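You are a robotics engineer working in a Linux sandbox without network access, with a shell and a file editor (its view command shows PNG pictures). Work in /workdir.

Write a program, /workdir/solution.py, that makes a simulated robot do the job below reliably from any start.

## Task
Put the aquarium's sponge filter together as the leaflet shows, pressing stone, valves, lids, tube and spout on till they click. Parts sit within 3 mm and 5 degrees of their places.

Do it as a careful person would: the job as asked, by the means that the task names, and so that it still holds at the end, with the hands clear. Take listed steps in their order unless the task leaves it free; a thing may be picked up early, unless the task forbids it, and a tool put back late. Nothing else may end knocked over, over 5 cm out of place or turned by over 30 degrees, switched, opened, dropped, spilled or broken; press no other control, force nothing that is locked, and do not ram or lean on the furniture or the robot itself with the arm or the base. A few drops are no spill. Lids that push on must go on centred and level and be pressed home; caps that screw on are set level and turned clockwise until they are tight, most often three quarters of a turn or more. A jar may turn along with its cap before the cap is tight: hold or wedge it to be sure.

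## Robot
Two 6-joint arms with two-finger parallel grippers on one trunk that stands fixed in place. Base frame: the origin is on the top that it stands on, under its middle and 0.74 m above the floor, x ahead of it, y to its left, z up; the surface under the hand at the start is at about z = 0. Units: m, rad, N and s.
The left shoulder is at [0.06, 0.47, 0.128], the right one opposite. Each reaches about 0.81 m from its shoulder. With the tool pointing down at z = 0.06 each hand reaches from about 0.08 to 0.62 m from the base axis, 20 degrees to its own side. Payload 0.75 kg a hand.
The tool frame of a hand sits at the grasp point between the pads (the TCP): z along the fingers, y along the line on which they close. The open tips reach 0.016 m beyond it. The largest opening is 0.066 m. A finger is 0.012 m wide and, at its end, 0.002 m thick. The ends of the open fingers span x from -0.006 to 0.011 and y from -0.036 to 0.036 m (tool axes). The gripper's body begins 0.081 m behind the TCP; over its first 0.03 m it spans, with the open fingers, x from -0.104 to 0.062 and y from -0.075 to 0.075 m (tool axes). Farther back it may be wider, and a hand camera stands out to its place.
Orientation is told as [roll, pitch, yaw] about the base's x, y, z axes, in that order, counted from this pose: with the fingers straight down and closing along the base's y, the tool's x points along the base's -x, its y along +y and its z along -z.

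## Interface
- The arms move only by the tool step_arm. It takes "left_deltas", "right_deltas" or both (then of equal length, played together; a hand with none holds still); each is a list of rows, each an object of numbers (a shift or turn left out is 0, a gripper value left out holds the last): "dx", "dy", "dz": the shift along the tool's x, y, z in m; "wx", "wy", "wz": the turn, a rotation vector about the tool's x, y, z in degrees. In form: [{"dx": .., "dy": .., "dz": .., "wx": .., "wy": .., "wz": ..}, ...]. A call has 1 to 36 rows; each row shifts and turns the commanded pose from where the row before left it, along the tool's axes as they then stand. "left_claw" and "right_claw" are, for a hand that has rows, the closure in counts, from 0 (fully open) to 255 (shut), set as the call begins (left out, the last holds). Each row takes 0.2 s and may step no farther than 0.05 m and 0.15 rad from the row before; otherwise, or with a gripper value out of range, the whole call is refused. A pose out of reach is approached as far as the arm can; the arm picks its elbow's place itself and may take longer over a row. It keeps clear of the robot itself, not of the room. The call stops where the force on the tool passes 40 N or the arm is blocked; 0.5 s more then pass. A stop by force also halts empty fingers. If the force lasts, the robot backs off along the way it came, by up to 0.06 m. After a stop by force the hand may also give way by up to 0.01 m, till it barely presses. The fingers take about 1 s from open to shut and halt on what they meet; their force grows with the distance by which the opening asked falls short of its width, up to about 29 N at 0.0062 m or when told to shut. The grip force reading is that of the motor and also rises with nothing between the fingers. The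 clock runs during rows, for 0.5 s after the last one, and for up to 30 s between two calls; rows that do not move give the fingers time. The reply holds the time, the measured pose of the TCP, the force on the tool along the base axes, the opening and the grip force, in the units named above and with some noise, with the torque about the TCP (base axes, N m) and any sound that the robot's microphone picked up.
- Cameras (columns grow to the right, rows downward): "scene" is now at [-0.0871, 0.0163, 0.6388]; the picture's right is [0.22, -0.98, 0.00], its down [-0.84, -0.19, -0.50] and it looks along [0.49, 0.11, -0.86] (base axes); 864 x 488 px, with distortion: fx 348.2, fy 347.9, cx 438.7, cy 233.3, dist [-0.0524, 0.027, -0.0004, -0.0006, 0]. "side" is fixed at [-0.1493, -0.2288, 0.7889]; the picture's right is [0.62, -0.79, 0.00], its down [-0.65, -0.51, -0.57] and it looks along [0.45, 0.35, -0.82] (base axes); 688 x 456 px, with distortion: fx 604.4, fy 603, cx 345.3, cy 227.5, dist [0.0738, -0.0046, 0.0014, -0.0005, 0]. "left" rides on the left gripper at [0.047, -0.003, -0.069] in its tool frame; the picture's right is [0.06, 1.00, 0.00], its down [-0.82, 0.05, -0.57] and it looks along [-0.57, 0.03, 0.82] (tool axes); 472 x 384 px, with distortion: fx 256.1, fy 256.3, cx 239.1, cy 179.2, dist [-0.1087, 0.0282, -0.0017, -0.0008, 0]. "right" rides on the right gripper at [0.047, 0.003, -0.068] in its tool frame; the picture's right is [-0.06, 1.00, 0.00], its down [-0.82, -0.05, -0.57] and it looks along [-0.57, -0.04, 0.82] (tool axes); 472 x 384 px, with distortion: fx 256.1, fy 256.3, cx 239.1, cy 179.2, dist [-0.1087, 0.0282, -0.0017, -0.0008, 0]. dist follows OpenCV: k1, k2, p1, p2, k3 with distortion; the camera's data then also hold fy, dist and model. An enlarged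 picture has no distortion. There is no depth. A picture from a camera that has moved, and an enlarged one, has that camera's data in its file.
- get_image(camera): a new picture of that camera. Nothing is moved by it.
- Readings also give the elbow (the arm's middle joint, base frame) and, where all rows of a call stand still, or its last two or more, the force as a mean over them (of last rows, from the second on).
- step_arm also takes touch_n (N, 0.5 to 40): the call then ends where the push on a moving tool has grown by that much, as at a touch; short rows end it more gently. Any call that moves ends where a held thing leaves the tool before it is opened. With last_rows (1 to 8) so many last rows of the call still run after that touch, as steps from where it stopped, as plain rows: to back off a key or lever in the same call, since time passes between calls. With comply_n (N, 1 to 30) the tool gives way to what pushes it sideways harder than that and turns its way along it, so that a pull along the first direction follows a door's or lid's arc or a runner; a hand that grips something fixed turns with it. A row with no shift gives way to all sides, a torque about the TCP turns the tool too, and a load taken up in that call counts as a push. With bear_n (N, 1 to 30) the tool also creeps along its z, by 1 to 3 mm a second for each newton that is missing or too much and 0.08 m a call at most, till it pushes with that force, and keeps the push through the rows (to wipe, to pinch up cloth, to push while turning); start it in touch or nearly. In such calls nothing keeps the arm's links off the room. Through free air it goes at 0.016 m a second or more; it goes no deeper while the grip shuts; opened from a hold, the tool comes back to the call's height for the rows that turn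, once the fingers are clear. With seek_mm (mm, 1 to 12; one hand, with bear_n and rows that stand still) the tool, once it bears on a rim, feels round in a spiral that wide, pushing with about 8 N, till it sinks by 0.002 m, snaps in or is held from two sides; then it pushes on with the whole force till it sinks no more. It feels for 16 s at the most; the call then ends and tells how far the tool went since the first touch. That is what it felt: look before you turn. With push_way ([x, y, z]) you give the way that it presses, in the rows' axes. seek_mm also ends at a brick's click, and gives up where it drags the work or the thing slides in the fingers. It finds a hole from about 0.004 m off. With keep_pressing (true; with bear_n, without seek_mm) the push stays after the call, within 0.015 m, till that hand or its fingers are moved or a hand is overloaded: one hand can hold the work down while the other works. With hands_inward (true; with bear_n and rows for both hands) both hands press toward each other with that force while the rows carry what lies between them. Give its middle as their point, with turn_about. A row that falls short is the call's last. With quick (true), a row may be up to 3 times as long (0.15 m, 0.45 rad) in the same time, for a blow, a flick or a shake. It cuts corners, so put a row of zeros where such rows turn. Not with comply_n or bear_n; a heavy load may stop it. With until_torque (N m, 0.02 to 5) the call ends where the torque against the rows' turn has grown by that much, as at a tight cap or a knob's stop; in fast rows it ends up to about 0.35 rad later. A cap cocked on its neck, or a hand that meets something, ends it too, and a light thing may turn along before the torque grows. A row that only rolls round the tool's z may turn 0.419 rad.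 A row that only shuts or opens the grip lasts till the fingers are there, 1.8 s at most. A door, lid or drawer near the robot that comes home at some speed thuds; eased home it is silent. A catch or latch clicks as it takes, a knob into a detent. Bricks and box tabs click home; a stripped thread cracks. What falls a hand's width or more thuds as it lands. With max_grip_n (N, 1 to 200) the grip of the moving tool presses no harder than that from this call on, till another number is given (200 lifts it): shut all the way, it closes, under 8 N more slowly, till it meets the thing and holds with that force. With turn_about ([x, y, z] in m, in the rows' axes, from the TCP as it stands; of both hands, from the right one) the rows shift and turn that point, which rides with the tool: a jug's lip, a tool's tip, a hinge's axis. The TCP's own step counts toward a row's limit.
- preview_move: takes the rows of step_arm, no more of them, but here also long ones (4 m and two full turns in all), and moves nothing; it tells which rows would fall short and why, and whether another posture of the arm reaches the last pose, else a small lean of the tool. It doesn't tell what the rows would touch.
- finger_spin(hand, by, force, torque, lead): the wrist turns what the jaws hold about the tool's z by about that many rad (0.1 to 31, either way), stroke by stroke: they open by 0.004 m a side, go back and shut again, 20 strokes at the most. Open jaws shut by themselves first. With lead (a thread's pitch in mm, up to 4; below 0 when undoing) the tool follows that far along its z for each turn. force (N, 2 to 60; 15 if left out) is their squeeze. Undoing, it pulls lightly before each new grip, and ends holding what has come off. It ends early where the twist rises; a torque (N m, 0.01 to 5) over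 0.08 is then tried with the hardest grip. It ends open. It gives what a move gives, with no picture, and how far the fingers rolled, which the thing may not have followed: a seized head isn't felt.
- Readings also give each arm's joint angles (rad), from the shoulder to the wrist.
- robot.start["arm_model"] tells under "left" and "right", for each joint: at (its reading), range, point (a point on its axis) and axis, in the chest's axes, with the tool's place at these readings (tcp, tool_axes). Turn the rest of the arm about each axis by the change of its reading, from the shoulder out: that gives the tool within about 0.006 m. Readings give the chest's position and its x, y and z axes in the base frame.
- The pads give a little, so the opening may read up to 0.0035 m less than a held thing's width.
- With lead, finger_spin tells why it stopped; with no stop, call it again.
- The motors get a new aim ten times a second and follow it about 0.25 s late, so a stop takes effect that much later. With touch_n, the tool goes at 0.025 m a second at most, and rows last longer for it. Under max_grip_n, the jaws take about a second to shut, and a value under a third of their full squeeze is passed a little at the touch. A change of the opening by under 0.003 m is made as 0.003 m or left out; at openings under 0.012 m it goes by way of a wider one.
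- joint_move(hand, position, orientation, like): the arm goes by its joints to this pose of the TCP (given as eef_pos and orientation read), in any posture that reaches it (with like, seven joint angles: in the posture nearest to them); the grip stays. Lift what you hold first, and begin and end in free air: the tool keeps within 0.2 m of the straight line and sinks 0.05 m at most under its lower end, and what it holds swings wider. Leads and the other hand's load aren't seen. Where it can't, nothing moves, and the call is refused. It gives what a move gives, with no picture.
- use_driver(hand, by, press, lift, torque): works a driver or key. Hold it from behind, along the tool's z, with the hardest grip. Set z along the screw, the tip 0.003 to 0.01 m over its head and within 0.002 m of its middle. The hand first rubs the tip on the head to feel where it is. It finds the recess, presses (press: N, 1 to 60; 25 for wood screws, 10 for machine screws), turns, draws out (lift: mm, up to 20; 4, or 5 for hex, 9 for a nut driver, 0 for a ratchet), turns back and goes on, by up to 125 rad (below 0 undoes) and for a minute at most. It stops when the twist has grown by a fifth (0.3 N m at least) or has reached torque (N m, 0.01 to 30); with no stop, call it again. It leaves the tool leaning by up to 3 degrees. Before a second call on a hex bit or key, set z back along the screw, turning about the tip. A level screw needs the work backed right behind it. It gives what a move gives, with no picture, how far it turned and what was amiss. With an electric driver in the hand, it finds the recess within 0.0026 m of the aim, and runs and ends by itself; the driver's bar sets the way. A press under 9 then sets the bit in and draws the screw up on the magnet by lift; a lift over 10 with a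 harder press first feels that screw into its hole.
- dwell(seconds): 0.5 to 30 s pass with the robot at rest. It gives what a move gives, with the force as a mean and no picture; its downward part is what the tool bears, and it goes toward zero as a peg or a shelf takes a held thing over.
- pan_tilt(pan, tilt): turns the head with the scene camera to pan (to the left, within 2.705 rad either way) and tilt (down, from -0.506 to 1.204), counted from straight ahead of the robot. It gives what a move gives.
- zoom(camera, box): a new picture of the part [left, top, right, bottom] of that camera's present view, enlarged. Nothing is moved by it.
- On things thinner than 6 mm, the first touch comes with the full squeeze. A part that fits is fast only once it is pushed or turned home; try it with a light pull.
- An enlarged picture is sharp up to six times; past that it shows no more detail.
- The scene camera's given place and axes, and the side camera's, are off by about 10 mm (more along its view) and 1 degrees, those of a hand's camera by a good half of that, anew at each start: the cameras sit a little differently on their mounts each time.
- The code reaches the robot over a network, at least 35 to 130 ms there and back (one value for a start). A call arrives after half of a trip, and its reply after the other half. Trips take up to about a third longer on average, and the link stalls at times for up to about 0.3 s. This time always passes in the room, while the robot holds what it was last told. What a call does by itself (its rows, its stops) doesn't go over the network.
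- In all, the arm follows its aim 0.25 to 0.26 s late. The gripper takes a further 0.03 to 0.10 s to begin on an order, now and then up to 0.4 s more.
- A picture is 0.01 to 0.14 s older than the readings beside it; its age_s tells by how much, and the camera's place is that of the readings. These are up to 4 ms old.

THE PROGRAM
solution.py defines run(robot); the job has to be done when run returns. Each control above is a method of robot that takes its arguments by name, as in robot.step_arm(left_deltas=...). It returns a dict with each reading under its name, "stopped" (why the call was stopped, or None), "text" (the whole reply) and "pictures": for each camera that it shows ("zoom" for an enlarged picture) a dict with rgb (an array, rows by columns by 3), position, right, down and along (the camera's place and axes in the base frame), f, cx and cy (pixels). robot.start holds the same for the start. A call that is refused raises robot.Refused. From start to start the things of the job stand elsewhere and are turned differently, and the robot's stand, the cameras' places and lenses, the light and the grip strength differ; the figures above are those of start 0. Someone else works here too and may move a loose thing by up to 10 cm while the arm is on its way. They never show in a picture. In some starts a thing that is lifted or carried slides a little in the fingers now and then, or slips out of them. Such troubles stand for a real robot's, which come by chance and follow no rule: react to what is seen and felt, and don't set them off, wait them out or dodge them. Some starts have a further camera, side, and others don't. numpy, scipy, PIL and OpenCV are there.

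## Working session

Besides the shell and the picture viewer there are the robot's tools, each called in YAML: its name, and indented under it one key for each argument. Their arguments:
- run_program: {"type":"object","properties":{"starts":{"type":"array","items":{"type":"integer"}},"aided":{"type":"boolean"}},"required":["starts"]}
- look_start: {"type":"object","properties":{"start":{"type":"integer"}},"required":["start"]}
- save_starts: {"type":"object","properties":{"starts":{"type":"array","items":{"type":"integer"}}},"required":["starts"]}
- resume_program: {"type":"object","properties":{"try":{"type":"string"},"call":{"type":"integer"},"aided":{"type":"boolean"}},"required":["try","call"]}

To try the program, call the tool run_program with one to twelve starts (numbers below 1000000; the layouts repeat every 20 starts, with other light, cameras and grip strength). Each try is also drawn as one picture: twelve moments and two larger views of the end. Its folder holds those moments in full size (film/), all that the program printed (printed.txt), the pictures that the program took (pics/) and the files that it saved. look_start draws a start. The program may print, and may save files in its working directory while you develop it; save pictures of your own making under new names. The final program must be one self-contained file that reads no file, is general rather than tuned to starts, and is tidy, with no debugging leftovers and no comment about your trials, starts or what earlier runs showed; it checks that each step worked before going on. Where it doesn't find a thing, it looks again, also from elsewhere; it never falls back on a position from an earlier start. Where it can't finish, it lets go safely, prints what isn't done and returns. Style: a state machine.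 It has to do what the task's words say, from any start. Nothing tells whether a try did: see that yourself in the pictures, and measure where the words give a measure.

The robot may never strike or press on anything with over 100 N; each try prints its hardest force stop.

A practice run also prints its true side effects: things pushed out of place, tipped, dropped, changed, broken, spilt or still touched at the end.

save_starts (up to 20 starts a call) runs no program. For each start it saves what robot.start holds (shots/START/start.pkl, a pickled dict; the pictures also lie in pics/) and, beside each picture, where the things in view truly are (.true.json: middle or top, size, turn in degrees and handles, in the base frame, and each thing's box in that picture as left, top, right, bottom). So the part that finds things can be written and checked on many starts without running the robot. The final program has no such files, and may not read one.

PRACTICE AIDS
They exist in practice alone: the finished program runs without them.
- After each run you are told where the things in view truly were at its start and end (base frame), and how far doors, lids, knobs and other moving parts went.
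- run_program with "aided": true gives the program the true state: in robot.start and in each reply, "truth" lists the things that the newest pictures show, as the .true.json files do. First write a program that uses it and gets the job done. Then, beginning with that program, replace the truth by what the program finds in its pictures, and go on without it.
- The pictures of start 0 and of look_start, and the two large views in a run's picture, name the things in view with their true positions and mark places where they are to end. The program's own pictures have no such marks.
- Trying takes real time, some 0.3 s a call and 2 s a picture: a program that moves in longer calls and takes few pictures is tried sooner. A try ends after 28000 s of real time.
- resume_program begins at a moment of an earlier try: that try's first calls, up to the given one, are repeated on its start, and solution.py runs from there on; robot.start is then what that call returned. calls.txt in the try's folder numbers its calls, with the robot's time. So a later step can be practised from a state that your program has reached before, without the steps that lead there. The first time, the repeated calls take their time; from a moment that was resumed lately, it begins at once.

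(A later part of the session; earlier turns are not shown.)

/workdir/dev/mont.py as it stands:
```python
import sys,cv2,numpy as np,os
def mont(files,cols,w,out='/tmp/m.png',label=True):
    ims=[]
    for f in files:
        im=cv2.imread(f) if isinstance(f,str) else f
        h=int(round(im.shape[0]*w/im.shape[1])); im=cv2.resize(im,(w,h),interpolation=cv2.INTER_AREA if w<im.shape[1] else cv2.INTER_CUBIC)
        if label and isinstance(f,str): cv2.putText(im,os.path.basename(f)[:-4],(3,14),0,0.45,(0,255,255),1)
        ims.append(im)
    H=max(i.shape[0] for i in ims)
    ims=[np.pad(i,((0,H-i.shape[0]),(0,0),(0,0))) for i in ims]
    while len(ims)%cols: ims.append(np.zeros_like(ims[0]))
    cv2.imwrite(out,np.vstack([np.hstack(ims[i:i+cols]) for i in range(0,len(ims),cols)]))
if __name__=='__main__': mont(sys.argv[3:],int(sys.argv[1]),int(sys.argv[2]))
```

```bash
cd /workdir; cat src/60_terrain.py src/65_plan.py
```

```text
# ---------------------------------------------------------------------------
# Room for the hand
# ---------------------------------------------------------------------------

@functools.cache
def gripper_points(gap):
    """Points on the lower side of the fingers, the camera and the body (tool frame)."""
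    def sheet(xs, ys, z, pitch):
        grids = [np.linspace(low, high, int((high - low) / pitch) + 2) for low, high in (xs, ys)]
        return [(x, y, z) for x, y in itertools.product(*grids)]

    points, half = [], gap / MM / 2
    levels = np.arange(16, -81, -6)
    outline = [np.interp(-levels, (-16, 8, 40, 65), sizes) for sizes in
               ((-2, -10, -22, -24), (10, 14, 22, 26), (0, 2, 4, 4), (2, 13, 30, 42))]
    for z, back, front, inner, outer in zip(levels, *outline):
        finger = np.array(sheet((back, front), (half + inner, half + outer), z, 8))
        points += [*finger, *finger * (1, -1, 1)]
    points += sheet((28, 68), (-24, 24), -55, 8) + sheet((-104, 62), (-75, 75), -81, 8)
    for z in range(-95, -140, -14):
        points += [point for point in sheet((-104, 68), (-75, 75), z, 8)
                   if point[0] in (-104, 68) or abs(point[1]) == 75]
    return np.array(points) * MM


class Terrain:
    """A map of how high things stand on the table."""

    CELL = 2 * MM
    ORIGIN = np.array([-0.15, -0.75])
    CELLS = (750, 450)
    MARGINS = np.array([0, 2, 4, 6, 10, 14, 20]) * MM

    def __init__(self, things):
        self.things = things
        self.heights = np.zeros(self.CELLS, np.float32)
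        ring = np.array([(np.cos(angle), np.sin(angle), 0) for angle in np.arange(12) * np.pi / 6])
        lumps = [0.055 * ring + 0.03 * UP, 0.03 * ring + 0.6 * UP]   # the robot's own mast
        lumps += [0.065 * ring + (0.06, y, 0.19) for y in (-0.47, 0.47)]   # and its shoulders
        lumps += [carry(thing.pose, lump) for thing in things for lump in thing.kind.shape.lumps]
        for lump in sorted(lumps, key=lambda lump: lump[:, 2].max()):
            cv2.fillConvexPoly(self.heights, cv2.convexHull(self.cells(lump)), float(lump[:, 2].max()))
        self._grown = {}

    def cells(self, points):
        cells = np.round((np.asarray(points)[..., :2] - self.ORIGIN) / self.CELL).astype(np.int32)
        return np.clip(cells, 0, np.array(self.CELLS[::-1], np.int32) - 1)

    def height(self, points, margin):
        """The highest top within the margin of each point."""
        size = 2 * int(round(margin / self.CELL)) + 1
        if size not in self._grown:
            self._grown[size] = cv2.dilate(self.heights, cv2.getStructuringElement(cv2.MORPH_ELLIPSE, (size, size)))
        cells = self.cells(points)
        return self._grown[size][cells[..., 1], cells[..., 0]]

    def floor(self, point):
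        """The level of what a thing set down at this point stands on."""
        trays = [thing for thing in self.things if thing.kind in (LOW_TRAY, DEEP_TRAY)]
        inside = any(np.abs(carry(inverse(tray.pose), point)[:2]).max() < 0.1 for tray in trays)
        return TRAY_FLOOR if inside else 0.0

    def clearance(self, points):
        """How far each point keeps from everything, on its way straight down to where it is."""
        clear, free = np.full(len(points), -self.CELL), np.ones(len(points), bool)
        for margin in self.MARGINS:
            tops = self.height(points, margin)
            free &= points[:, 2] >= tops + np.where(tops > 0, margin / 2, 0)
            clear[free] = margin
        return clear

    def lift_needed(self, points, margin):
        """By how much the points have to rise to pass over everything by the margin."""
        return (self.height(points, margin) + margin - points[..., 2]).max()


# ---------------------------------------------------------------------------
# Choosing grips
# ---------------------------------------------------------------------------

PINCH = np.array([3.0, 0.0, 10.0]) * MM   # where the pads meet a thing, tool frame
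YAWS = np.arange(-180, 180, 15) * DEG


class Grip:
    """A way to hold a standing thing: the hand's heading, its lean, and how good that is."""

    def __init__(self, hand, kind, yaw, pitch=0.0, score=0.0):
        self.hand, self.kind, self.yaw, self.pitch, self.score = hand, kind, yaw, pitch, score

    def tool(self, pose):
        axes = turn(self.yaw * UP) @ turn((0, -self.pitch, 0)) @ TOOL_DOWN
        return frame(carry(pose, (0, 0, self.kind.hold - PINCH[2])), axes) @ frame(-PINCH)


def rate(grip, pose, terrain, gap, rise):
    """Score the grip on a thing in this pose; None where it lacks reach or room."""
    tool = grip.tool(pose)
    room = terrain.clearance(carry(tool, gripper_points(round(gap, 3)))) / MM
    joints = grip.hand.posture(tool) if room.min() >= 0 else None
    if joints is None or grip.hand.posture(raised(tool, rise)) is None:
        return None
    crowding = (1 - room / 20) ** 4
    stretched = max(0, 0.75 - joints[2]) * 6
    rolled = max(0, abs(joints[5]) - 2.6) * 5 + 0.15 * abs(joints[5])
    grip.score = -(10 * crowding.max() + 0.15 * crowding.sum() + stretched + rolled + 3 * abs(grip.pitch))
    grip.score -= 5 * hidden_share(grip.kind, pose, carry(tool, grip.hand.mount[:3, 3]), terrain.things)
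    return grip


def hidden_share(kind, pose, eye, things):
    """How much of the ground round a thing's near side other things hide from the eye."""
    toward = unit((eye - pose[:3, 3]) * (1, 1, 0))
    ring = [turn(angle * UP) @ toward * (kind.radius + 3 * MM) for angle in np.linspace(-1.5, 1.5, 9)]
    near = [(thing.kind.shape, thing.pose, 0.0) for thing in things
            if thing.kind is not FOOT and np.linalg.norm(thing.middle[:2] - eye[:2]) < 0.1]
    return blocked(near, eye, pose[:3, 3] + ring + 15 * MM * UP).mean()


def grips(hand, kind, pose, terrain, gap, rise, yaws=YAWS, pitch=0.0):
    """All workable grips, the best first."""
    rated = (rate(Grip(hand, kind, yaw, pitch), pose, terrain, gap, rise) for yaw in yaws)
    return sorted(filter(None, rated), key=lambda grip: -grip.score)


def opening(kind, room):
    return min(kind.width + room, Arm.WIDEST)


def headings(kind, pose):
    """The headings from which the hand may take a thing; one that has to point has two."""
    if kind.facing is None:
        return YAWS
    return yaw_of(pose) + kind.facing * DEG + np.array([0, np.pi])


class Plan:
    """A part, the grip that takes it, and the grip that leaves it: on its seat, or on a spot
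    from which it can be taken again."""

    def __init__(self, part, take, leave, spot=None):
        self.part, self.take, self.leave, self.spot = part, take, leave, spot
        self.score = take.score + leave.score


class Planner:
    """Finds the best way to bring one loose part to its seat."""

    def __init__(self, hands, things, part, step, seat):
        self.hands, self.part, self.kind = hands, part, part.kind
        self.terrain = Terrain([thing for thing in things if thing is not part])
        gap, rise = opening(self.kind, 10 * MM), step.depth + 12 * MM
        self.seat = seat
        self.seatings = {hand: grips(hand, self.kind, seat, self.terrain, gap, rise, headings(self.kind, seat))
                         for hand in hands}

    def takes(self, hand, pose, yaws, pitch=0.0):
        return grips(hand, self.kind, pose, self.terrain, opening(self.kind, 22 * MM), 20 * MM, yaws, pitch)

    def direct(self, pose):
        """The best plan that seats the part from this pose in one go, or None."""
        plans = []
        for hand, seatings in self.seatings.items():
            if self.kind.facing is None and seatings:
                plans += [Plan(self.part, take, seatings[0]) for take in self.takes(hand, pose, YAWS)[:1]]
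            elif seatings:
                for seating in seatings:
                    heading = wrap(seating.yaw - yaw_of(self.seat))
                    for take in self.takes(hand, pose, [yaw_of(pose) + heading]):
                        plans.append(Plan(self.part, take, seating))
                        plans[-1].score -= 1.0 - np.cos(heading - self.kind.facing * DEG)
        return max(plans, key=lambda plan: plan.score, default=None)

    def spots(self, giver):
        """Level, open places that the giver and a hand that can seat the part both reach."""
        takers = [hand for hand in self.hands if self.seatings[hand]]
        ground = np.array(list(itertools.product(np.arange(0.10, 0.42, 0.01), np.arange(-0.3, 0.45, 0.01), [0.0])))
        cost = np.zeros(len(ground))
        for hands in ([giver], takers):
            reach = np.min([np.linalg.norm((ground - hand.kinematics.pivots[0])[:, :2], axis=1) for hand in hands], 0)
            cost += np.maximum(0, reach - 0.5) * 60 + np.maximum(0, 0.25 - reach) * 60
        for margin, level, penalty in ((10 * MM, 0, 100), (20 * MM, 0, 1), (50 * MM, 30 * MM, 1),
                                       (80 * MM, 90 * MM, 1.5), (110 * MM, 120 * MM, 0.5)):
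            cost += penalty * (self.terrain.height(ground, margin + self.kind.radius) > level)
        cost += 3 * np.linalg.norm(ground - self.seat[:3, 3], axis=1)
        chosen = []
        for index in np.argsort(cost)[:200]:
            if cost[index] < 100 and all(np.linalg.norm(ground[index] - other) > 0.025 for other in chosen):
                chosen.append(ground[index])
        return [spot + self.terrain.floor(spot) * UP for spot in chosen[:10]]

    def relay(self):
        """The best plan that sets the part down where a direct plan can take it, or None."""
        pose, plans = self.part.pose, []
        for pitch, giver in itertools.product(np.array([0, 15, 25, 35]) * DEG, self.hands):
            takes = self.takes(giver, pose, headings(self.kind, pose), pitch)
            if not takes or any(plan.score > takes[0].score - 2 for plan in plans):
                continue
            for spot in self.spots(giver):
                stand = frame(spot)
                for leave in grips(giver, self.kind, stand, self.terrain, opening(self.kind, 14 * MM),
                                   20 * MM, YAWS[::2], pitch)[:1 if self.kind.facing is None else 3]:
                    stand = upright(spot, yaw_of(pose) + leave.yaw - takes[0].yaw)
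                    onward = self.direct(stand)
                    if onward:
                        plans.append(Plan(self.part, takes[0], leave, stand))
                        plans[-1].score += onward.score - onward.leave.score
        return max(plans, key=lambda plan: plan.score, default=None)
```

```bash
cd /workdir; cat dev/logw.py dev/aid.py dev/common.py dev/e10.py dev/build.py; echo ------; cat dev/e11.py; cat dev/io_.py
```

```text
import pickle, time
np.set_printoptions(precision=2,suppress=True,linewidth=170)
class Log:
    def __init__(s,robot):
        s.r=robot; s.start=robot.start; s.log=[('start',{},s.slim(robot.start))]; s.Refused=robot.Refused; s.truth=robot.start.get('truth')
    def slim(s,r):
        r=dict(r)
        if 'pictures' in r: r['pictures']={c:{k:v for k,v in p.items() if k!='rgb'} for c,p in r['pictures'].items()}
        return r
    def __getattr__(s,n):
        def f(**k):
            r=getattr(s.r,n)(**k); s.log.append((n,k,s.slim(r))); s.truth=r.get('truth'); return r
        return f
    def mark(s,name,**k): s.log.append((name,k,{}))
    def save(s): pickle.dump(s.log,open('log.pkl','wb'))
def run(robot):
    robot=Log(robot)
    try: main(robot)
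    finally: robot.save()
NAMES={'weighted filter foot':FOOT,'air stone':STONE,'air valve':AIR_VALVE,'check valve':CHECK_VALVE,'ceramic block':CERAMIC,'strainer lid':LID,'black coarse sponge':BLACK_SPONGE,'blue fine sponge':BLUE_SPONGE,'lift tube':TUBE,'outlet spout':SPOUT,'rinsing tray':DEEP_TRAY,'small parts tray':LOW_TRAY}
def true_pose(t):
    k=NAMES[t['name']]; F=upright((t['centre'][0],t['centre'][1],t['foot_top_z'][0]),t['yaw']*DEG)
    return F@frame((0,{SPOUT:0.0085,AIR_VALVE:0.0025}.get(k,0),0))
def things_from_truth(chart,truth,noise=0.0):
    out=[]; rng=np.random.default_rng(0)
    for t in truth:
        if t['name'] in NAMES:
            th=Thing(chart,NAMES[t['name']]); P=true_pose(t); P[:2,3]+=rng.normal(size=2)*noise
            th.put(P,scatter((6,6,0.4),(0.2,0.2,4))); out.append(th)
    return out
def tw(v): return '['+' '.join(f'{x:5.1f}' for x in np.r_[v[:3]/MM,v[3:]/DEG])+']'
import sys
VERB=True
_obs=Chart.observe
def observe(self,thing,pictures,slack=None):
    before=thing.relative.copy(); m=Chart.match; fits=[]
    def spy(s,t,p):
        prior=t.pose; f=m(s,t,p); fits.append((f,twist_between(prior,f.pose))); return f
    Chart.match=spy
    try: ok=_obs(self,thing,pictures,slack)
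    finally: Chart.match=m
    for f,d in fits: VERB and print(f'   obs {thing.kind.name:14s} n={f.count:3d} sup={f.support:.2f} sur={f.surprise:4.1f} d={tw(d)} ok={ok}')
    ROBOT.mark('obs',kind=thing.kind.name,pose=fits[-1][0].pose,camera=pictures[0].pose,gap=getattr(pictures[0].source,'gap',None),mount=getattr(pictures[0].source,'mount',None),held=thing.carrier is pictures[0].source,ok=ok)
    return ok
Chart.observe=observe
def truth_of(kind,near):
    c=[t for t in ROBOT.truth if NAMES.get(t['name']) is kind]
    return min(c,key=lambda t:np.linalg.norm(np.array(t['centre'][:2])-near[:2])) if c else None
def terrain_without(*skip): return Terrain([t for t in CH.things if t.known and t not in skip])
def travel(hand,goal,load=None):
    terrain=terrain_without(load); points=gripper_points(round(hand.gap,3))
    if load: points=np.vstack([points,carry(load.relative,load.kind.corners)])
    start=hand.pose; end=hand.leaning_posture(goal,goal[:3,3])
    for height in np.arange(max(start[2,3],goal[2,3]),0.42,0.01):
        ends=[raised(p,height-p[2,3]) for p in (start,goal)]
        up,over=[hand.leaning_posture(p,p[:3,3]) for p in ends]
        if up is None or over is None: raise RuntimeError('no way')
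        middle=hand.line(up,over,0.03)
        if max(terrain.lift_needed(carry(hand.pose_at(j),points),0.02) for j in [up]+middle)<=0: break
    ok=hand.follow(hand.line(hand.joints,up,0.02)+middle+hand.line(over,end,0.02),rest=2)
    if not ok: print('travel stopped',hand.stopped)
def sight(hand,thing,margin=8*MM,slack=None):
    return CH.observe(thing,[hand.look(thing.corners,margin)],slack)
def sounds(r):
    return [l for l in r['text'].split('\n') if not l.startswith(('left_','right_','t:','chest','head','left joints','right joints'))]
def pick(hand,part,grip):
    k=part.kind; gap=min(k.width+22*MM,0.066); above=k.height-k.hold+16*MM
    hand.call([{}],gap=gap)
    travel(hand,raised(grip.tool(part.pose),above+30*MM))
    sight(hand,part,25*MM)
    hand.move(raised(grip.tool(part.pose),above+6*MM)); sight(hand,part)
    hand.settle(raised(grip.tool(part.pose),above+6*MM),sideways=1.5,upward=4)
    hand.move(grip.tool(part.pose),0.012); sight(hand,part)
    hand.settle(grip.tool(part.pose),PINCH,sideways=1.0,upward=0.8)
    print('  pick err',tw(twist_between(grip.tool(part.pose),hand.pose)),'drift',hand.zeros.twist/DEG,tw(hand.steady.twist),tw(hand.local.twist))
    hand.call([{}]*2,gap=0,max_grip_n=k.squeeze); print('  gap',hand.gap,hand.reply[hand.side+'_finger_force'],sounds(hand.reply))
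    hand.call([{}]*3); print('  gap',hand.gap,hand.reply[hand.side+'_finger_force'],sounds(hand.reply))
    rel=inverse(hand.pose)@part.pose
    sq=swung(rel,shortest_turn(rel[:3,2],unit(rel[:3,2]*(1,0,1))),PINCH)
    ax=carry(sq,(0,0,k.hold-PINCH[2])); sq[1,3]-=ax[1]
    part.put(sq,scatter((1.0,0.3,1.0),(0.7,1.0,2)),hand)
    hand.move(raised(hand.pose,25*MM),0.008); print('  gap',hand.gap,sounds(hand.reply))
    sight(hand,part,slack=scatter((3,0.5,4),(2,6,10)))
    print('  held',tw(twist_between(sq,part.relative)))
def insert(hand,part,st,grip,foot,force=25):
    k=part.kind
    def goal(h):
        seat=foot.pose@st.seat
        if not k.keyed:
            trial=seat@inverse(part.relative)
            seat=seat@upright((0,0,0),wrap(grip.yaw-yaw_of(trial@frame(axes=TOOL_DOWN))))
        return seat@frame((0,0,h))@inverse(part.relative)
    tip=part.relative[:3,3]
    travel(hand,goal(st.travel+25*MM),part)
    sight(hand,foot,10*MM); 
    SL=scatter((3,0.5,4),(2,6,10))
    def where(tag):
        r=inverse(foot.pose@st.seat)@part.pose
        t=truth_of(k,part.pose[:3,3])
        print(f'  {tag} at',r[:3,3]/MM,'tilt %.1f'%(tilt_of(r)/DEG),'F',hand.force,'gap',hand.gap,sounds(hand.reply),t and (t['centre'],t['foot_top_z'][0],t['tilt'],t['yaw']))
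        return r[:3,3]
    hand.move(goal(st.travel+8*MM),0.01)
    sight(hand,foot,5*MM); sight(hand,part,12*MM,slack=SL)
    for attempt in range(4):
        for i in range(3):
            ok=hand.settle(goal(st.travel+4*MM),part.relative[:3,3],sideways=0.4,upward=1.2)
            sight(hand,foot,5*MM)
            r=where('ready')
            if np.linalg.norm(r[:2])<0.55*MM: break
        h=r[2]; stalls=0
        while stalls<2 and h>-8*MM and not hand.stopped:
            hand.bear(hand.solve(goal(h-(3*MM if h>st.travel-6*MM or h<8*MM else 7*MM))),0.5)
            r=where('down'); stalls=stalls+1 if h-r[2]<0.7*MM else 0; h=r[2]
        if h<st.travel-1.5*MM or attempt==3: break
        hand.bear(hand.joints,0); hand.move(goal(st.travel+4*MM),0.003); sight(hand,part,12*MM,slack=SL)
    c=hand.clicks
    for f in (4,8,12,16,20,24,28) if st.clicks else (3,6):
        hand.bear(hand.solve(goal(h)),f); h=where(f'press{f}')[2]
        if hand.clicks>c: break
    hand.bear(hand.joints,0,rows=3); where('unload')
    sight(hand,foot,5*MM); sight(hand,part,12*MM,slack=SL); where('seen')
    rel=inverse(foot.pose)@part.pose
    hand.call([{}]*3,gap=min(k.width+10*MM,0.066)); where('open')
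    part.put(rel,scatter(1,1),foot)
    hand.move(raised(hand.pose,k.height-k.hold+16*MM+10*MM),0.01)
    sight(hand,foot,5*MM); sight(hand,part,12*MM); where('left')
    t=truth_of(FOOT,foot.pose[:3,3]); print('  foot',t and (t['centre'],t['yaw']))
def setup(robot):
    global ROBOT,CH
    ROBOT=robot; CH=Chart(); L=Hand(robot,'left',CH); R=Hand(robot,'right',CH)
    things=things_from_truth(CH,robot.start['truth'])
    print(L.calibrate(),R.calibrate())
    return L,R,things
def park(hand):
    p=frame((0.33,-0.52,0.28),TOOL_DOWN) if hand.side=='right' else frame((0.26,0.66,0.28),turn(35*DEG*UP)@TOOL_DOWN)
    travel(hand,p)
import sys
VERB=True
_obs=Chart.observe
def observe(self,thing,pictures,slack=None):
    before=thing.relative.copy(); m=Chart.match; fits=[]
    def spy(s,t,p):
        prior=t.pose; f=m(s,t,p); fits.append((f,twist_between(prior,f.pose))); return f
    Chart.match=spy
    try: ok=_obs(self,thing,pictures,slack)
    finally: Chart.match=m
    for f,d in fits: VERB and print(f'   obs {thing.kind.name:14s} n={f.count:3d} sup={f.support:.2f} sur={f.surprise:4.1f} d={tw(d)} ok={ok}')
    ROBOT.mark('obs',kind=thing.kind.name,pose=fits[-1][0].pose,camera=pictures[0].pose,gap=getattr(pictures[0].source,'gap',None),mount=getattr(pictures[0].source,'mount',None),held=thing.carrier is pictures[0].source,ok=ok)
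    return ok
Chart.observe=observe
def truth_of(kind,near):
    c=[t for t in ROBOT.truth if NAMES.get(t['name']) is kind]
    return min(c,key=lambda t:np.linalg.norm(np.array(t['centre'][:2])-near[:2])) if c else None
def terrain_without(*skip): return Terrain([t for t in CH.things if t.known and t not in skip])
def travel(hand,goal,load=None):
    terrain=terrain_without(load); points=gripper_points(round(hand.gap,3))
    if load: points=np.vstack([points,carry(load.relative,load.kind.corners)])
    start=hand.pose; end=hand.leaning_posture(goal,goal[:3,3])
    for height in np.arange(max(start[2,3],goal[2,3]),0.42,0.01):
        ends=[raised(p,height-p[2,3]) for p in (start,goal)]
        up,over=[hand.leaning_posture(p,p[:3,3]) for p in ends]
        if up is None or over is None: raise RuntimeError('no way')
        middle=hand.line(up,over,0.03)
        if max(terrain.lift_needed(carry(hand.pose_at(j),points),0.02) for j in [up]+middle)<=0: break
    ok=hand.follow(hand.line(hand.joints,up,0.02)+middle+hand.line(over,end,0.02),rest=2)
    if not ok: print('travel stopped',hand.stopped)
def sight(hand,thing,margin=8*MM,slack=None):
    return CH.observe(thing,[hand.look(thing.corners,margin)],slack)
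def sounds(r):
    return [l for l in r['text'].split('\n') if not l.startswith(('left_','right_','t:','chest','head','left joints','right joints'))]
def pick(hand,part,grip):
    k=part.kind; gap=min(k.width+22*MM,0.066); above=k.height-k.hold+16*MM
    hand.call([{}],gap=gap)
    travel(hand,raised(grip.tool(part.pose),above+30*MM))
    sight(hand,part,25*MM)
    hand.move(raised(grip.tool(part.pose),above+6*MM)); sight(hand,part)
    hand.settle(raised(grip.tool(part.pose),above+6*MM),sideways=1.5,upward=4)
    hand.move(grip.tool(part.pose),0.012); sight(hand,part)
    hand.settle(grip.tool(part.pose),PINCH,sideways=1.0,upward=0.8)
    print('  pick err',tw(twist_between(grip.tool(part.pose),hand.pose)),'drift',hand.zeros.twist/DEG,tw(hand.steady.twist),tw(hand.local.twist))
    hand.call([{}]*2,gap=0,max_grip_n=k.squeeze); print('  gap',hand.gap,hand.reply[hand.side+'_finger_force'],sounds(hand.reply))
    hand.call([{}]*3); print('  gap',hand.gap,hand.reply[hand.side+'_finger_force'],sounds(hand.reply))
    rel=inverse(hand.pose)@part.pose
    sq=swung(rel,shortest_turn(rel[:3,2],unit(rel[:3,2]*(1,0,1))),PINCH)
    ax=carry(sq,(0,0,k.hold-PINCH[2])); sq[1,3]-=ax[1]
    part.put(sq,scatter((1.0,0.3,1.0),(0.7,1.0,2)),hand)
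    hand.move(raised(hand.pose,25*MM),0.008); print('  gap',hand.gap,sounds(hand.reply))
    sight(hand,part,slack=scatter((3,0.5,4),(2,6,10)))
    print('  held',tw(twist_between(sq,part.relative)))
def insert(hand,part,st,grip,foot,force=25):
    k=part.kind
    def goal(h):
        seat=foot.pose@st.seat
        if not k.keyed:
            trial=seat@inverse(part.relative)
            seat=seat@upright((0,0,0),wrap(grip.yaw-yaw_of(trial@frame(axes=TOOL_DOWN))))
        return seat@frame((0,0,h))@inverse(part.relative)
    tip=part.relative[:3,3]
    travel(hand,goal(st.travel+25*MM),part)
    sight(hand,foot,10*MM); 
    SL=scatter((3,0.5,4),(2,6,10))
    def where(tag):
        r=inverse(foot.pose@st.seat)@part.pose
        t=truth_of(k,part.pose[:3,3])
        print(f'  {tag} at',r[:3,3]/MM,'tilt %.1f'%(tilt_of(r)/DEG),'F',hand.force,'gap',hand.gap,sounds(hand.reply),t and (t['centre'],t['foot_top_z'][0],t['tilt'],t['yaw']))
        return r[:3,3]
    hand.move(goal(st.travel+8*MM),0.01)
    sight(hand,foot,5*MM); sight(hand,part,12*MM,slack=SL)
    for attempt in range(4):
        for i in range(3):
            ok=hand.settle(goal(st.travel+4*MM),part.relative[:3,3],sideways=0.4,upward=1.2)
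            sight(hand,foot,5*MM)
            r=where('ready')
            if np.linalg.norm(r[:2])<0.55*MM: break
        h=r[2]; stalls=0
        while stalls<2 and h>-8*MM and not hand.stopped:
            hand.bear(hand.solve(goal(h-(3*MM if h>st.travel-6*MM or h<8*MM else 7*MM))),0.5)
            r=where('down'); stalls=stalls+1 if h-r[2]<0.7*MM else 0; h=r[2]
        if h<st.travel-1.5*MM or attempt==3: break
        hand.bear(hand.joints,0); hand.move(goal(st.travel+4*MM),0.003); sight(hand,part,12*MM,slack=SL)
    c=hand.clicks
    for f in (4,8,12,16,20,24,28) if st.clicks else (3,6):
        hand.bear(hand.solve(goal(h)),f); h=where(f'press{f}')[2]
        if hand.clicks>c: break
    hand.bear(hand.joints,0,rows=3); where('unload')
    sight(hand,foot,5*MM); sight(hand,part,12*MM,slack=SL); where('seen')
    rel=inverse(foot.pose)@part.pose
    hand.call([{}]*3,gap=min(k.width+10*MM,0.066)); where('open')
    part.put(rel,scatter(1,1),foot)
    hand.move(raised(hand.pose,k.height-k.hold+16*MM+10*MM),0.01)
    sight(hand,foot,5*MM); sight(hand,part,12*MM); where('left')
    t=truth_of(FOOT,foot.pose[:3,3]); print('  foot',t and (t['centre'],t['yaw']))
def setup(robot):
    global ROBOT,CH
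    ROBOT=robot; CH=Chart(); L=Hand(robot,'left',CH); R=Hand(robot,'right',CH)
    things=things_from_truth(CH,robot.start['truth'])
    print(L.calibrate(),R.calibrate())
    return L,R,things
def park(hand):
    p=frame((0.33,-0.52,0.28),TOOL_DOWN) if hand.side=='right' else frame((0.26,0.66,0.28),turn(35*DEG*UP)@TOOL_DOWN)
    travel(hand,p)
def main(robot):
    L,R,things=setup(robot); foot=[t for t in things if t.kind is FOOT][0]
    park(R)
    travel(L,frame(foot.pose[:3,3]+0.17*UP,turn(-0.6*UP)@TOOL_DOWN)); sight(L,foot,25*MM)
    S=leaflet()
    for st in [S[0],S[1],S[2],S[3],S[5],S[7]]:
        k=st.kind; part=max([t for t in things if t.kind is k and t.carrier is None],key=lambda t:t.pose[1,3])
        print('=====',k.name); T=terrain_without(part)
        yp=YAWS if not k.keyed else [yaw_of(part.pose)+np.pi/2]
        ys=YAWS if not k.keyed else [yaw_of(foot.pose)+np.pi/2]
        a=grips(L,k,part.pose,T,min(k.width+22*MM,0.066),0.02,yp)[0]; b=grips(L,k,foot.pose@st.seat,T,min(k.width+10*MM,0.066),st.travel+0.01,ys)[0]
        print('  yaws',a.yaw/DEG,b.yaw/DEG,a.score,b.score)
        pick(L,part,a); insert(L,part,st,b,foot)
    park(L)
import glob,sys,os
"build.py [upto] [extra files]: concatenates src into solution.py"
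upto=sys.argv[1]; s=''
for f in sorted(glob.glob('/workdir/src/*.py')):
    if os.path.basename(f)[:2]<=upto: s+=open(f).read()
for f in sys.argv[2:]: s+='\n\n'+open(f).read()
open('/workdir/solution.py','w').write(s)
------
def main(robot):
    global ROBOT,CH
    ROBOT=robot; CH=Chart(); L=Hand(robot,'left',CH); R=Hand(robot,'right',CH); things_from_truth(CH,robot.start['truth']); park(R)
    travel(L,frame((0.25,0.12,0.14),turn(-1.0*UP)@TOOL_DOWN))
    L.bear(L.joints,0); L.call([{}]*15)
    aim=L.joints.copy(); q0=aim.copy(); out=[]
    def step(j,d,tag):
        nonlocal aim
        new=aim.copy(); new[j]+=d*1e-3; L.call(L.rows(aim,new)+[{}]*2); aim=new
        out.append((tag,j,(aim-q0)*1e3,L.reading.copy(),np.array(L.reply['left_joint angles'])[Kinematics.JOINTS],np.r_[L.force,L.reply['left_wrist_torque']]))
    for j in range(5):
        for d in [1.5]*12+[-1.5]*24+[1.5]*12: step(j,d,'stair')
        for d in (15,-15,-15,15,10,-10,-10,10,25,-25): step(j,d,'step'); step(j,0,'wait')
    pickle.dump((q0,out),open('ident.pkl','wb'))
import json,cv2,numpy as np,glob,pickle,os,sys
np.set_printoptions(precision=3,suppress=True,linewidth=170)
def lib(upto='99'):
    g={}
    for f in sorted(glob.glob('/workdir/src/*.py')):
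        if os.path.basename(f)[:2]<=upto: exec(compile(open(f).read(),f,'exec'),g)
    return g
def loadpic(path):
    d=json.load(open(path[:-4]+'.json')); d={k:(np.array(v) if isinstance(v,list) else v) for k,v in d.items()}
    d['rgb']=cv2.imread(path)[:,:,::-1].copy(); return d
def rundir(n): return glob.glob(f'/workdir/runs/{int(n):03d}_*')[0]
def loadlog(n):
    "log entries with their pictures attached, in order"
    d=rundir(n); L=pickle.load(open(d+'/log.pkl','rb'))
    files=[f for f in sorted(glob.glob(d+'/pics/*.png'),key=lambda f:int(os.path.basename(f).split('_')[0])) if not os.path.basename(f).startswith('000')]
    i=0
    for n_,k,r in L[1:]:
        for c,p in r.get('pictures',{}).items():
            p['file']=files[i]; i+=1
    return L
def rundir(n):
    if isinstance(n,str) and '_' in n: a,b=n.split('_'); return f'/workdir/runs/{int(a):03d}_start{b}'
    return glob.glob(f'/workdir/runs/{int(n):03d}_*')[0]
```

View /workdir/start0/pics/000_scene.png

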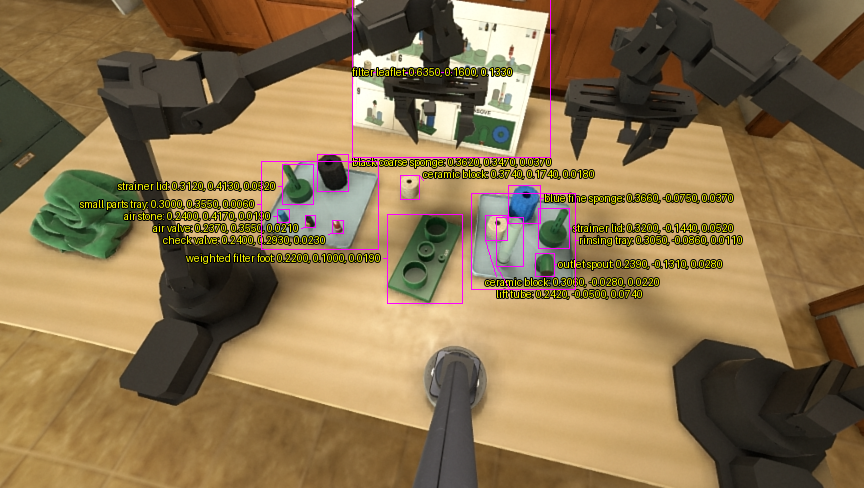

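```bash
cd /workdir; ls runs/010_start0; cat dev/obsview.py dev/shapefit.py; python3 - <<'E'
import pickle
s=pickle.load(open('shots/0/start.pkl','rb'))
print(s.keys())
import json
print(json.dumps(json.load(open('shots/0/pics/'+[f for f in __import__('os').listdir('shots/0/pics') if 'scene.true' in f][0])))[:3500])
E
```

```text
calls.txt
film
film.png
log.pkl
pics
printed.txt
solution.py
from shapefit import *
globals().update(lib('69')); exec(open('/workdir/dev/aid.py').read())
from mont import mont
KINDS={k.name:k for k in NAMES.values()}
def observations(run):
    L=loadlog(run); out=[]
    for n,k,r in L:
        if n=='zoom': z=r['pictures']['zoom']; truth=r.get('truth')
        if n=='obs': out.append(dict(k,file=z['file'],truth=truth))
    return out
def pic_of(o):
    p=Picture(loadpic(o['file'])); p.pose=o['camera']; return p
def fingers_of(o): return [(finger_shape(o['gap']),o['camera']@inverse(o['mount']),0.8*MM)] if o.get('mount') is not None else []
if __name__=='__main__':
    O=observations(sys.argv[1])
    if len(sys.argv)==2: print(' '.join(f"{i}:{o['kind'][:3]}{o['kind'].split()[-1][:1]}" for i,o in enumerate(O)))
    else:
        ims=[]
        for i in map(int,sys.argv[4:]):
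            o=O[i]; p=pic_of(o); im=draw(p,[(KINDS[o['kind']].shape,o['pose'])],fingers_of(o)); cv2.putText(im,str(i),(5,25),0,0.8,(0,255,255),2); ims.append(im)
        mont(ims,int(sys.argv[2]),int(sys.argv[3]))
from io_ import *
g=lib('39'); globals().update(g)
def draw(pic,items,blockers=(),zoom=1,gamma=0.7):
    im=(255*(pic.rgb[:,:,::-1]/255.)**gamma).astype(np.uint8)
    if zoom!=1: im=cv2.resize(im,None,fx=zoom,fy=zoom,interpolation=cv2.INTER_CUBIC)
    for shape,pose in items:
        s=EdgeSamples(shape,pose,pic,blockers)
        if len(s)<4: continue
        w=np.maximum(0.25*MM,0.8/s.scale)
        o,st=s.peaks(3*np.median(w)); seen,cr=match_edges(o,st,np.zeros(len(s)),w)
        for p,c in zip(s.pixels,cr):
            cv2.circle(im,tuple(np.round(((p+0.5)*zoom-0.5)*16).astype(int)),14,(0,255,255) if c>0.3 else (255,0,255),-1,cv2.LINE_AA,4)
    return im
def bundle(make,par,sig,views,widths=(1.5,1.2,1,0.7,0.5,0.4,0.3,0.25,0.2,0.2),verbose=True):
    """views: list of dict(pose,prior,spread,pics,blockers)"""
    names=[k for k in par if sig.get(k,0)>0]; p0=dict(par); par=dict(par)
    for width in widths:
        if not hasattr(views[0]['pics'][0],'extra'): sh=make(**par); alt=[make(**{**par,k:par[k]+1e-4}) for k in names]
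        n=len(names); N=n+6*len(views); blocks=[]
        for vi,v in enumerate(views):
            for pic in v['pics']:
                if hasattr(pic,'extra'):
                    sh=make(**par,**pic.extra); alt=[make(**{**par,k:par[k]+1e-4},**pic.extra) for k in names]
                s=EdgeSamples(sh,v['pose'],pic,v.get('blockers',()))
                if len(s)<4: continue
                eye=carry(inverse(v['pose']),pic.eye); P=sh.outline(eye)[0]
                J=np.zeros((len(s),N))
                for j,a in enumerate(alt):
                    Q=a.outline(eye)[0]
                    if len(Q)==len(P): J[:,j]=((((Q-P)[s.kept]/1e-4)@v['pose'][:3,:3].T)*s.push).sum(1)
                J[:,n+6*vi:n+6*vi+6]=s.jacobian
                w=np.maximum(width*MM,0.8/s.scale)
                blocks.append((J,*s.peaks(3*np.median(w)),w,np.full(len(s),vi)))
        J,O,S,W,V=[np.concatenate(b) for b in zip(*blocks)]
        Pm=np.zeros((N,N)); mv=np.zeros(N)
        for j,k in enumerate(names): Pm[j,j]=1/sig[k]**2; mv[j]=par[k]-p0[k]
        for vi,v in enumerate(views):
            sl=slice(n+6*vi,n+6*vi+6); Pm[sl,sl]=np.linalg.inv(v['spread']); mv[sl]=twist_between(v['prior'],v['pose'])
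        step=np.zeros(N)
        for _ in range(6):
            seen,cr=match_edges(O,S,J@step,W); w=J.T*(cr/(2*W)**2); I=w@J+Pm
            step=np.linalg.solve(I,w@seen-Pm@mv)
        for j,k in enumerate(names): par[k]+=step[j]
        for vi,v in enumerate(views): v['pose']=nudged(v['pose'],step[n+6*vi:n+6*vi+6]); v['support']=cr[V==vi].mean() if (V==vi).any() else 0
    sd=np.sqrt(np.diag(np.linalg.inv(I)))
    if verbose:
        print('  '.join(f'{k}={par[k]:.2f}±{sd[j]:.2f}' for j,k in enumerate(names)))
        print('support',np.round([v['support'] for v in views],2))
    return par
def diagcov(t,r): return np.diag(np.r_[np.ones(3)*t*MM,np.ones(3)*r*DEG]**2)
def locate(sh,prior,pics,blockers=(),reach=0.03,t=10,r=4,n=6):
    c=[]
    for sc in(0.94,0.97,1,1.03,1.06):
        p=prior.copy(); p[:3,3]=pics[0].eye+(p[:3,3]-pics[0].eye)*sc; c.append(p)
    fits=[refine(sh,p,prior,diagcov(t,r),pics,blockers,widths=(2,1.5,1.2,0.8,0.5,0.3)) for p in slide(sh,c,pics[0],blockers,reach,n,1.5*MM)]
    return max(fits,key=lambda f:f.merit)

def undist(d):
    K=np.array([[d['f'],0,d['cx']],[0,d['fy'],d['cy']],[0,0,1]]); K2=K.copy(); K2[1,1]=d['f']
    e=dict(d); e['rgb']=cv2.undistort(d['rgb'],K,np.array(d['dist']),None,K2); return e
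def toolpose(r,h): return frame(r[h+'_eef_pos'],Rotation.from_euler('xyz',r[h+'_orientation']).as_matrix()@TOOL_DOWN)
dict_keys(['stopped', 'text', 't', 'left_eef_pos', 'left_orientation', 'left_ft_force', 'left_wrist_torque', 'left_finger_gap', 'left_finger_force', 'left_joint angles', 'left_elbow', 'right_eef_pos', 'right_orientation', 'right_ft_force', 'right_wrist_torque', 'right_finger_gap', 'right_finger_force', 'right_joint angles', 'right_elbow', 'chest position', 'chest axes', 'head pan, tilt', 'pictures', 'arm_model'])
{"time_s": 0.0, "things": [{"name": "weighted filter foot", "centre": [0.22, 0.1, 0.019], "size": [0.18, 0.09, 0.038], "yaw": -10.0, "tilt": 0, "foot_top_z": [0.0, 0.038], "box": [387, 214, 462, 303]}, {"name": "ceramic block", "centre": [0.374, 0.174, 0.018], "size": [0.039, 0.039, 0.036], "yaw": 22.0, "tilt": 0, "foot_top_z": [0.0, 0.036], "box": [400, 175, 419, 199]}, {"name": "black coarse sponge", "centre": [0.362, 0.347, 0.037], "size": [0.052, 0.052, 0.065], "yaw": -90.0, "tilt": 0, "foot_top_z": [0.004, 0.069], "box": [317, 154, 348, 191]}, {"name": "ceramic block", "centre": [0.306, -0.028, 0.022], "size": [0.039, 0.039, 0.036], "yaw": -86.0, "tilt": 0, "foot_top_z": [0.004, 0.04], "box": [485, 215, 507, 240]}, {"name": "blue fine sponge", "centre": [0.366, -0.075, 0.037], "size": [0.052, 0.052, 0.065], "yaw": -86.0, "tilt": 0, "foot_top_z": [0.004, 0.069], "box": [508, 185, 540, 223]}, {"name": "strainer lid", "centre": [0.312, 0.413, 0.052], "size": [0.052, 0.052, 0.095], "yaw": -90.0, "tilt": 0, "foot_top_z": [0.004, 0.099], "box": [282, 164, 313, 204]}, {"name": "strainer lid", "centre": [0.32, -0.144, 0.052], "size": [0.052, 0.052, 0.095], "yaw": -86.0, "tilt": 0, "foot_top_z": [0.004, 0.099], "box": [538, 208, 569, 248]}, {"name":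 "air stone", "centre": [0.24, 0.417, 0.019], "size": [0.014, 0.014, 0.03], "yaw": -90.0, "tilt": 0, "foot_top_z": [0.004, 0.034], "box": [277, 209, 289, 222]}, {"name": "lift tube", "centre": [0.242, -0.05, 0.074], "size": [0.024, 0.024, 0.14], "yaw": -86.0, "tilt": 0, "foot_top_z": [0.004, 0.144], "box": [496, 217, 523, 266]}, {"name": "outlet spout", "centre": [0.239, -0.131, 0.028], "size": [0.03, 0.047, 0.048], "yaw": -86.0, "tilt": 0, "foot_top_z": [0.004, 0.052], "box": [535, 253, 554, 276]}, {"name": "air valve", "centre": [0.237, 0.355, 0.021], "size": [0.013, 0.018, 0.034], "yaw": -90.0, "tilt": 0, "foot_top_z": [0.004, 0.038], "box": [305, 215, 315, 227]}, {"name": "check valve", "centre": [0.24, 0.293, 0.023], "size": [0.013, 0.013, 0.037], "yaw": -90.0, "tilt": 0, "foot_top_z": [0.004, 0.041], "box": [332, 220, 343, 233]}, {"name": "rinsing tray", "centre": [0.305, -0.086, 0.011], "size": [0.2, 0.2, 0.022], "yaw": -86.0, "tilt": 0, "foot_top_z": [0.0, 0.022], "box": [471, 193, 575, 289]}, {"name": "filter leaflet", "centre": [0.635, 0.16, 0.133], "size": [0.42, 0.193, 0.265], "yaw": -93.0, "tilt": 0, "foot_top_z": [0.0, 0.265], "box": [352, -13, 550, 157]}, {"name": "small parts tray", "centre": [0.3, 0.355, 0.006], "size": [0.2, 0.2, 0.012], "yaw": -90.0, "tilt": 0, "foot_top_z": [0.0, 0.012], "box": [261, 161, 378, 249]}]}
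```

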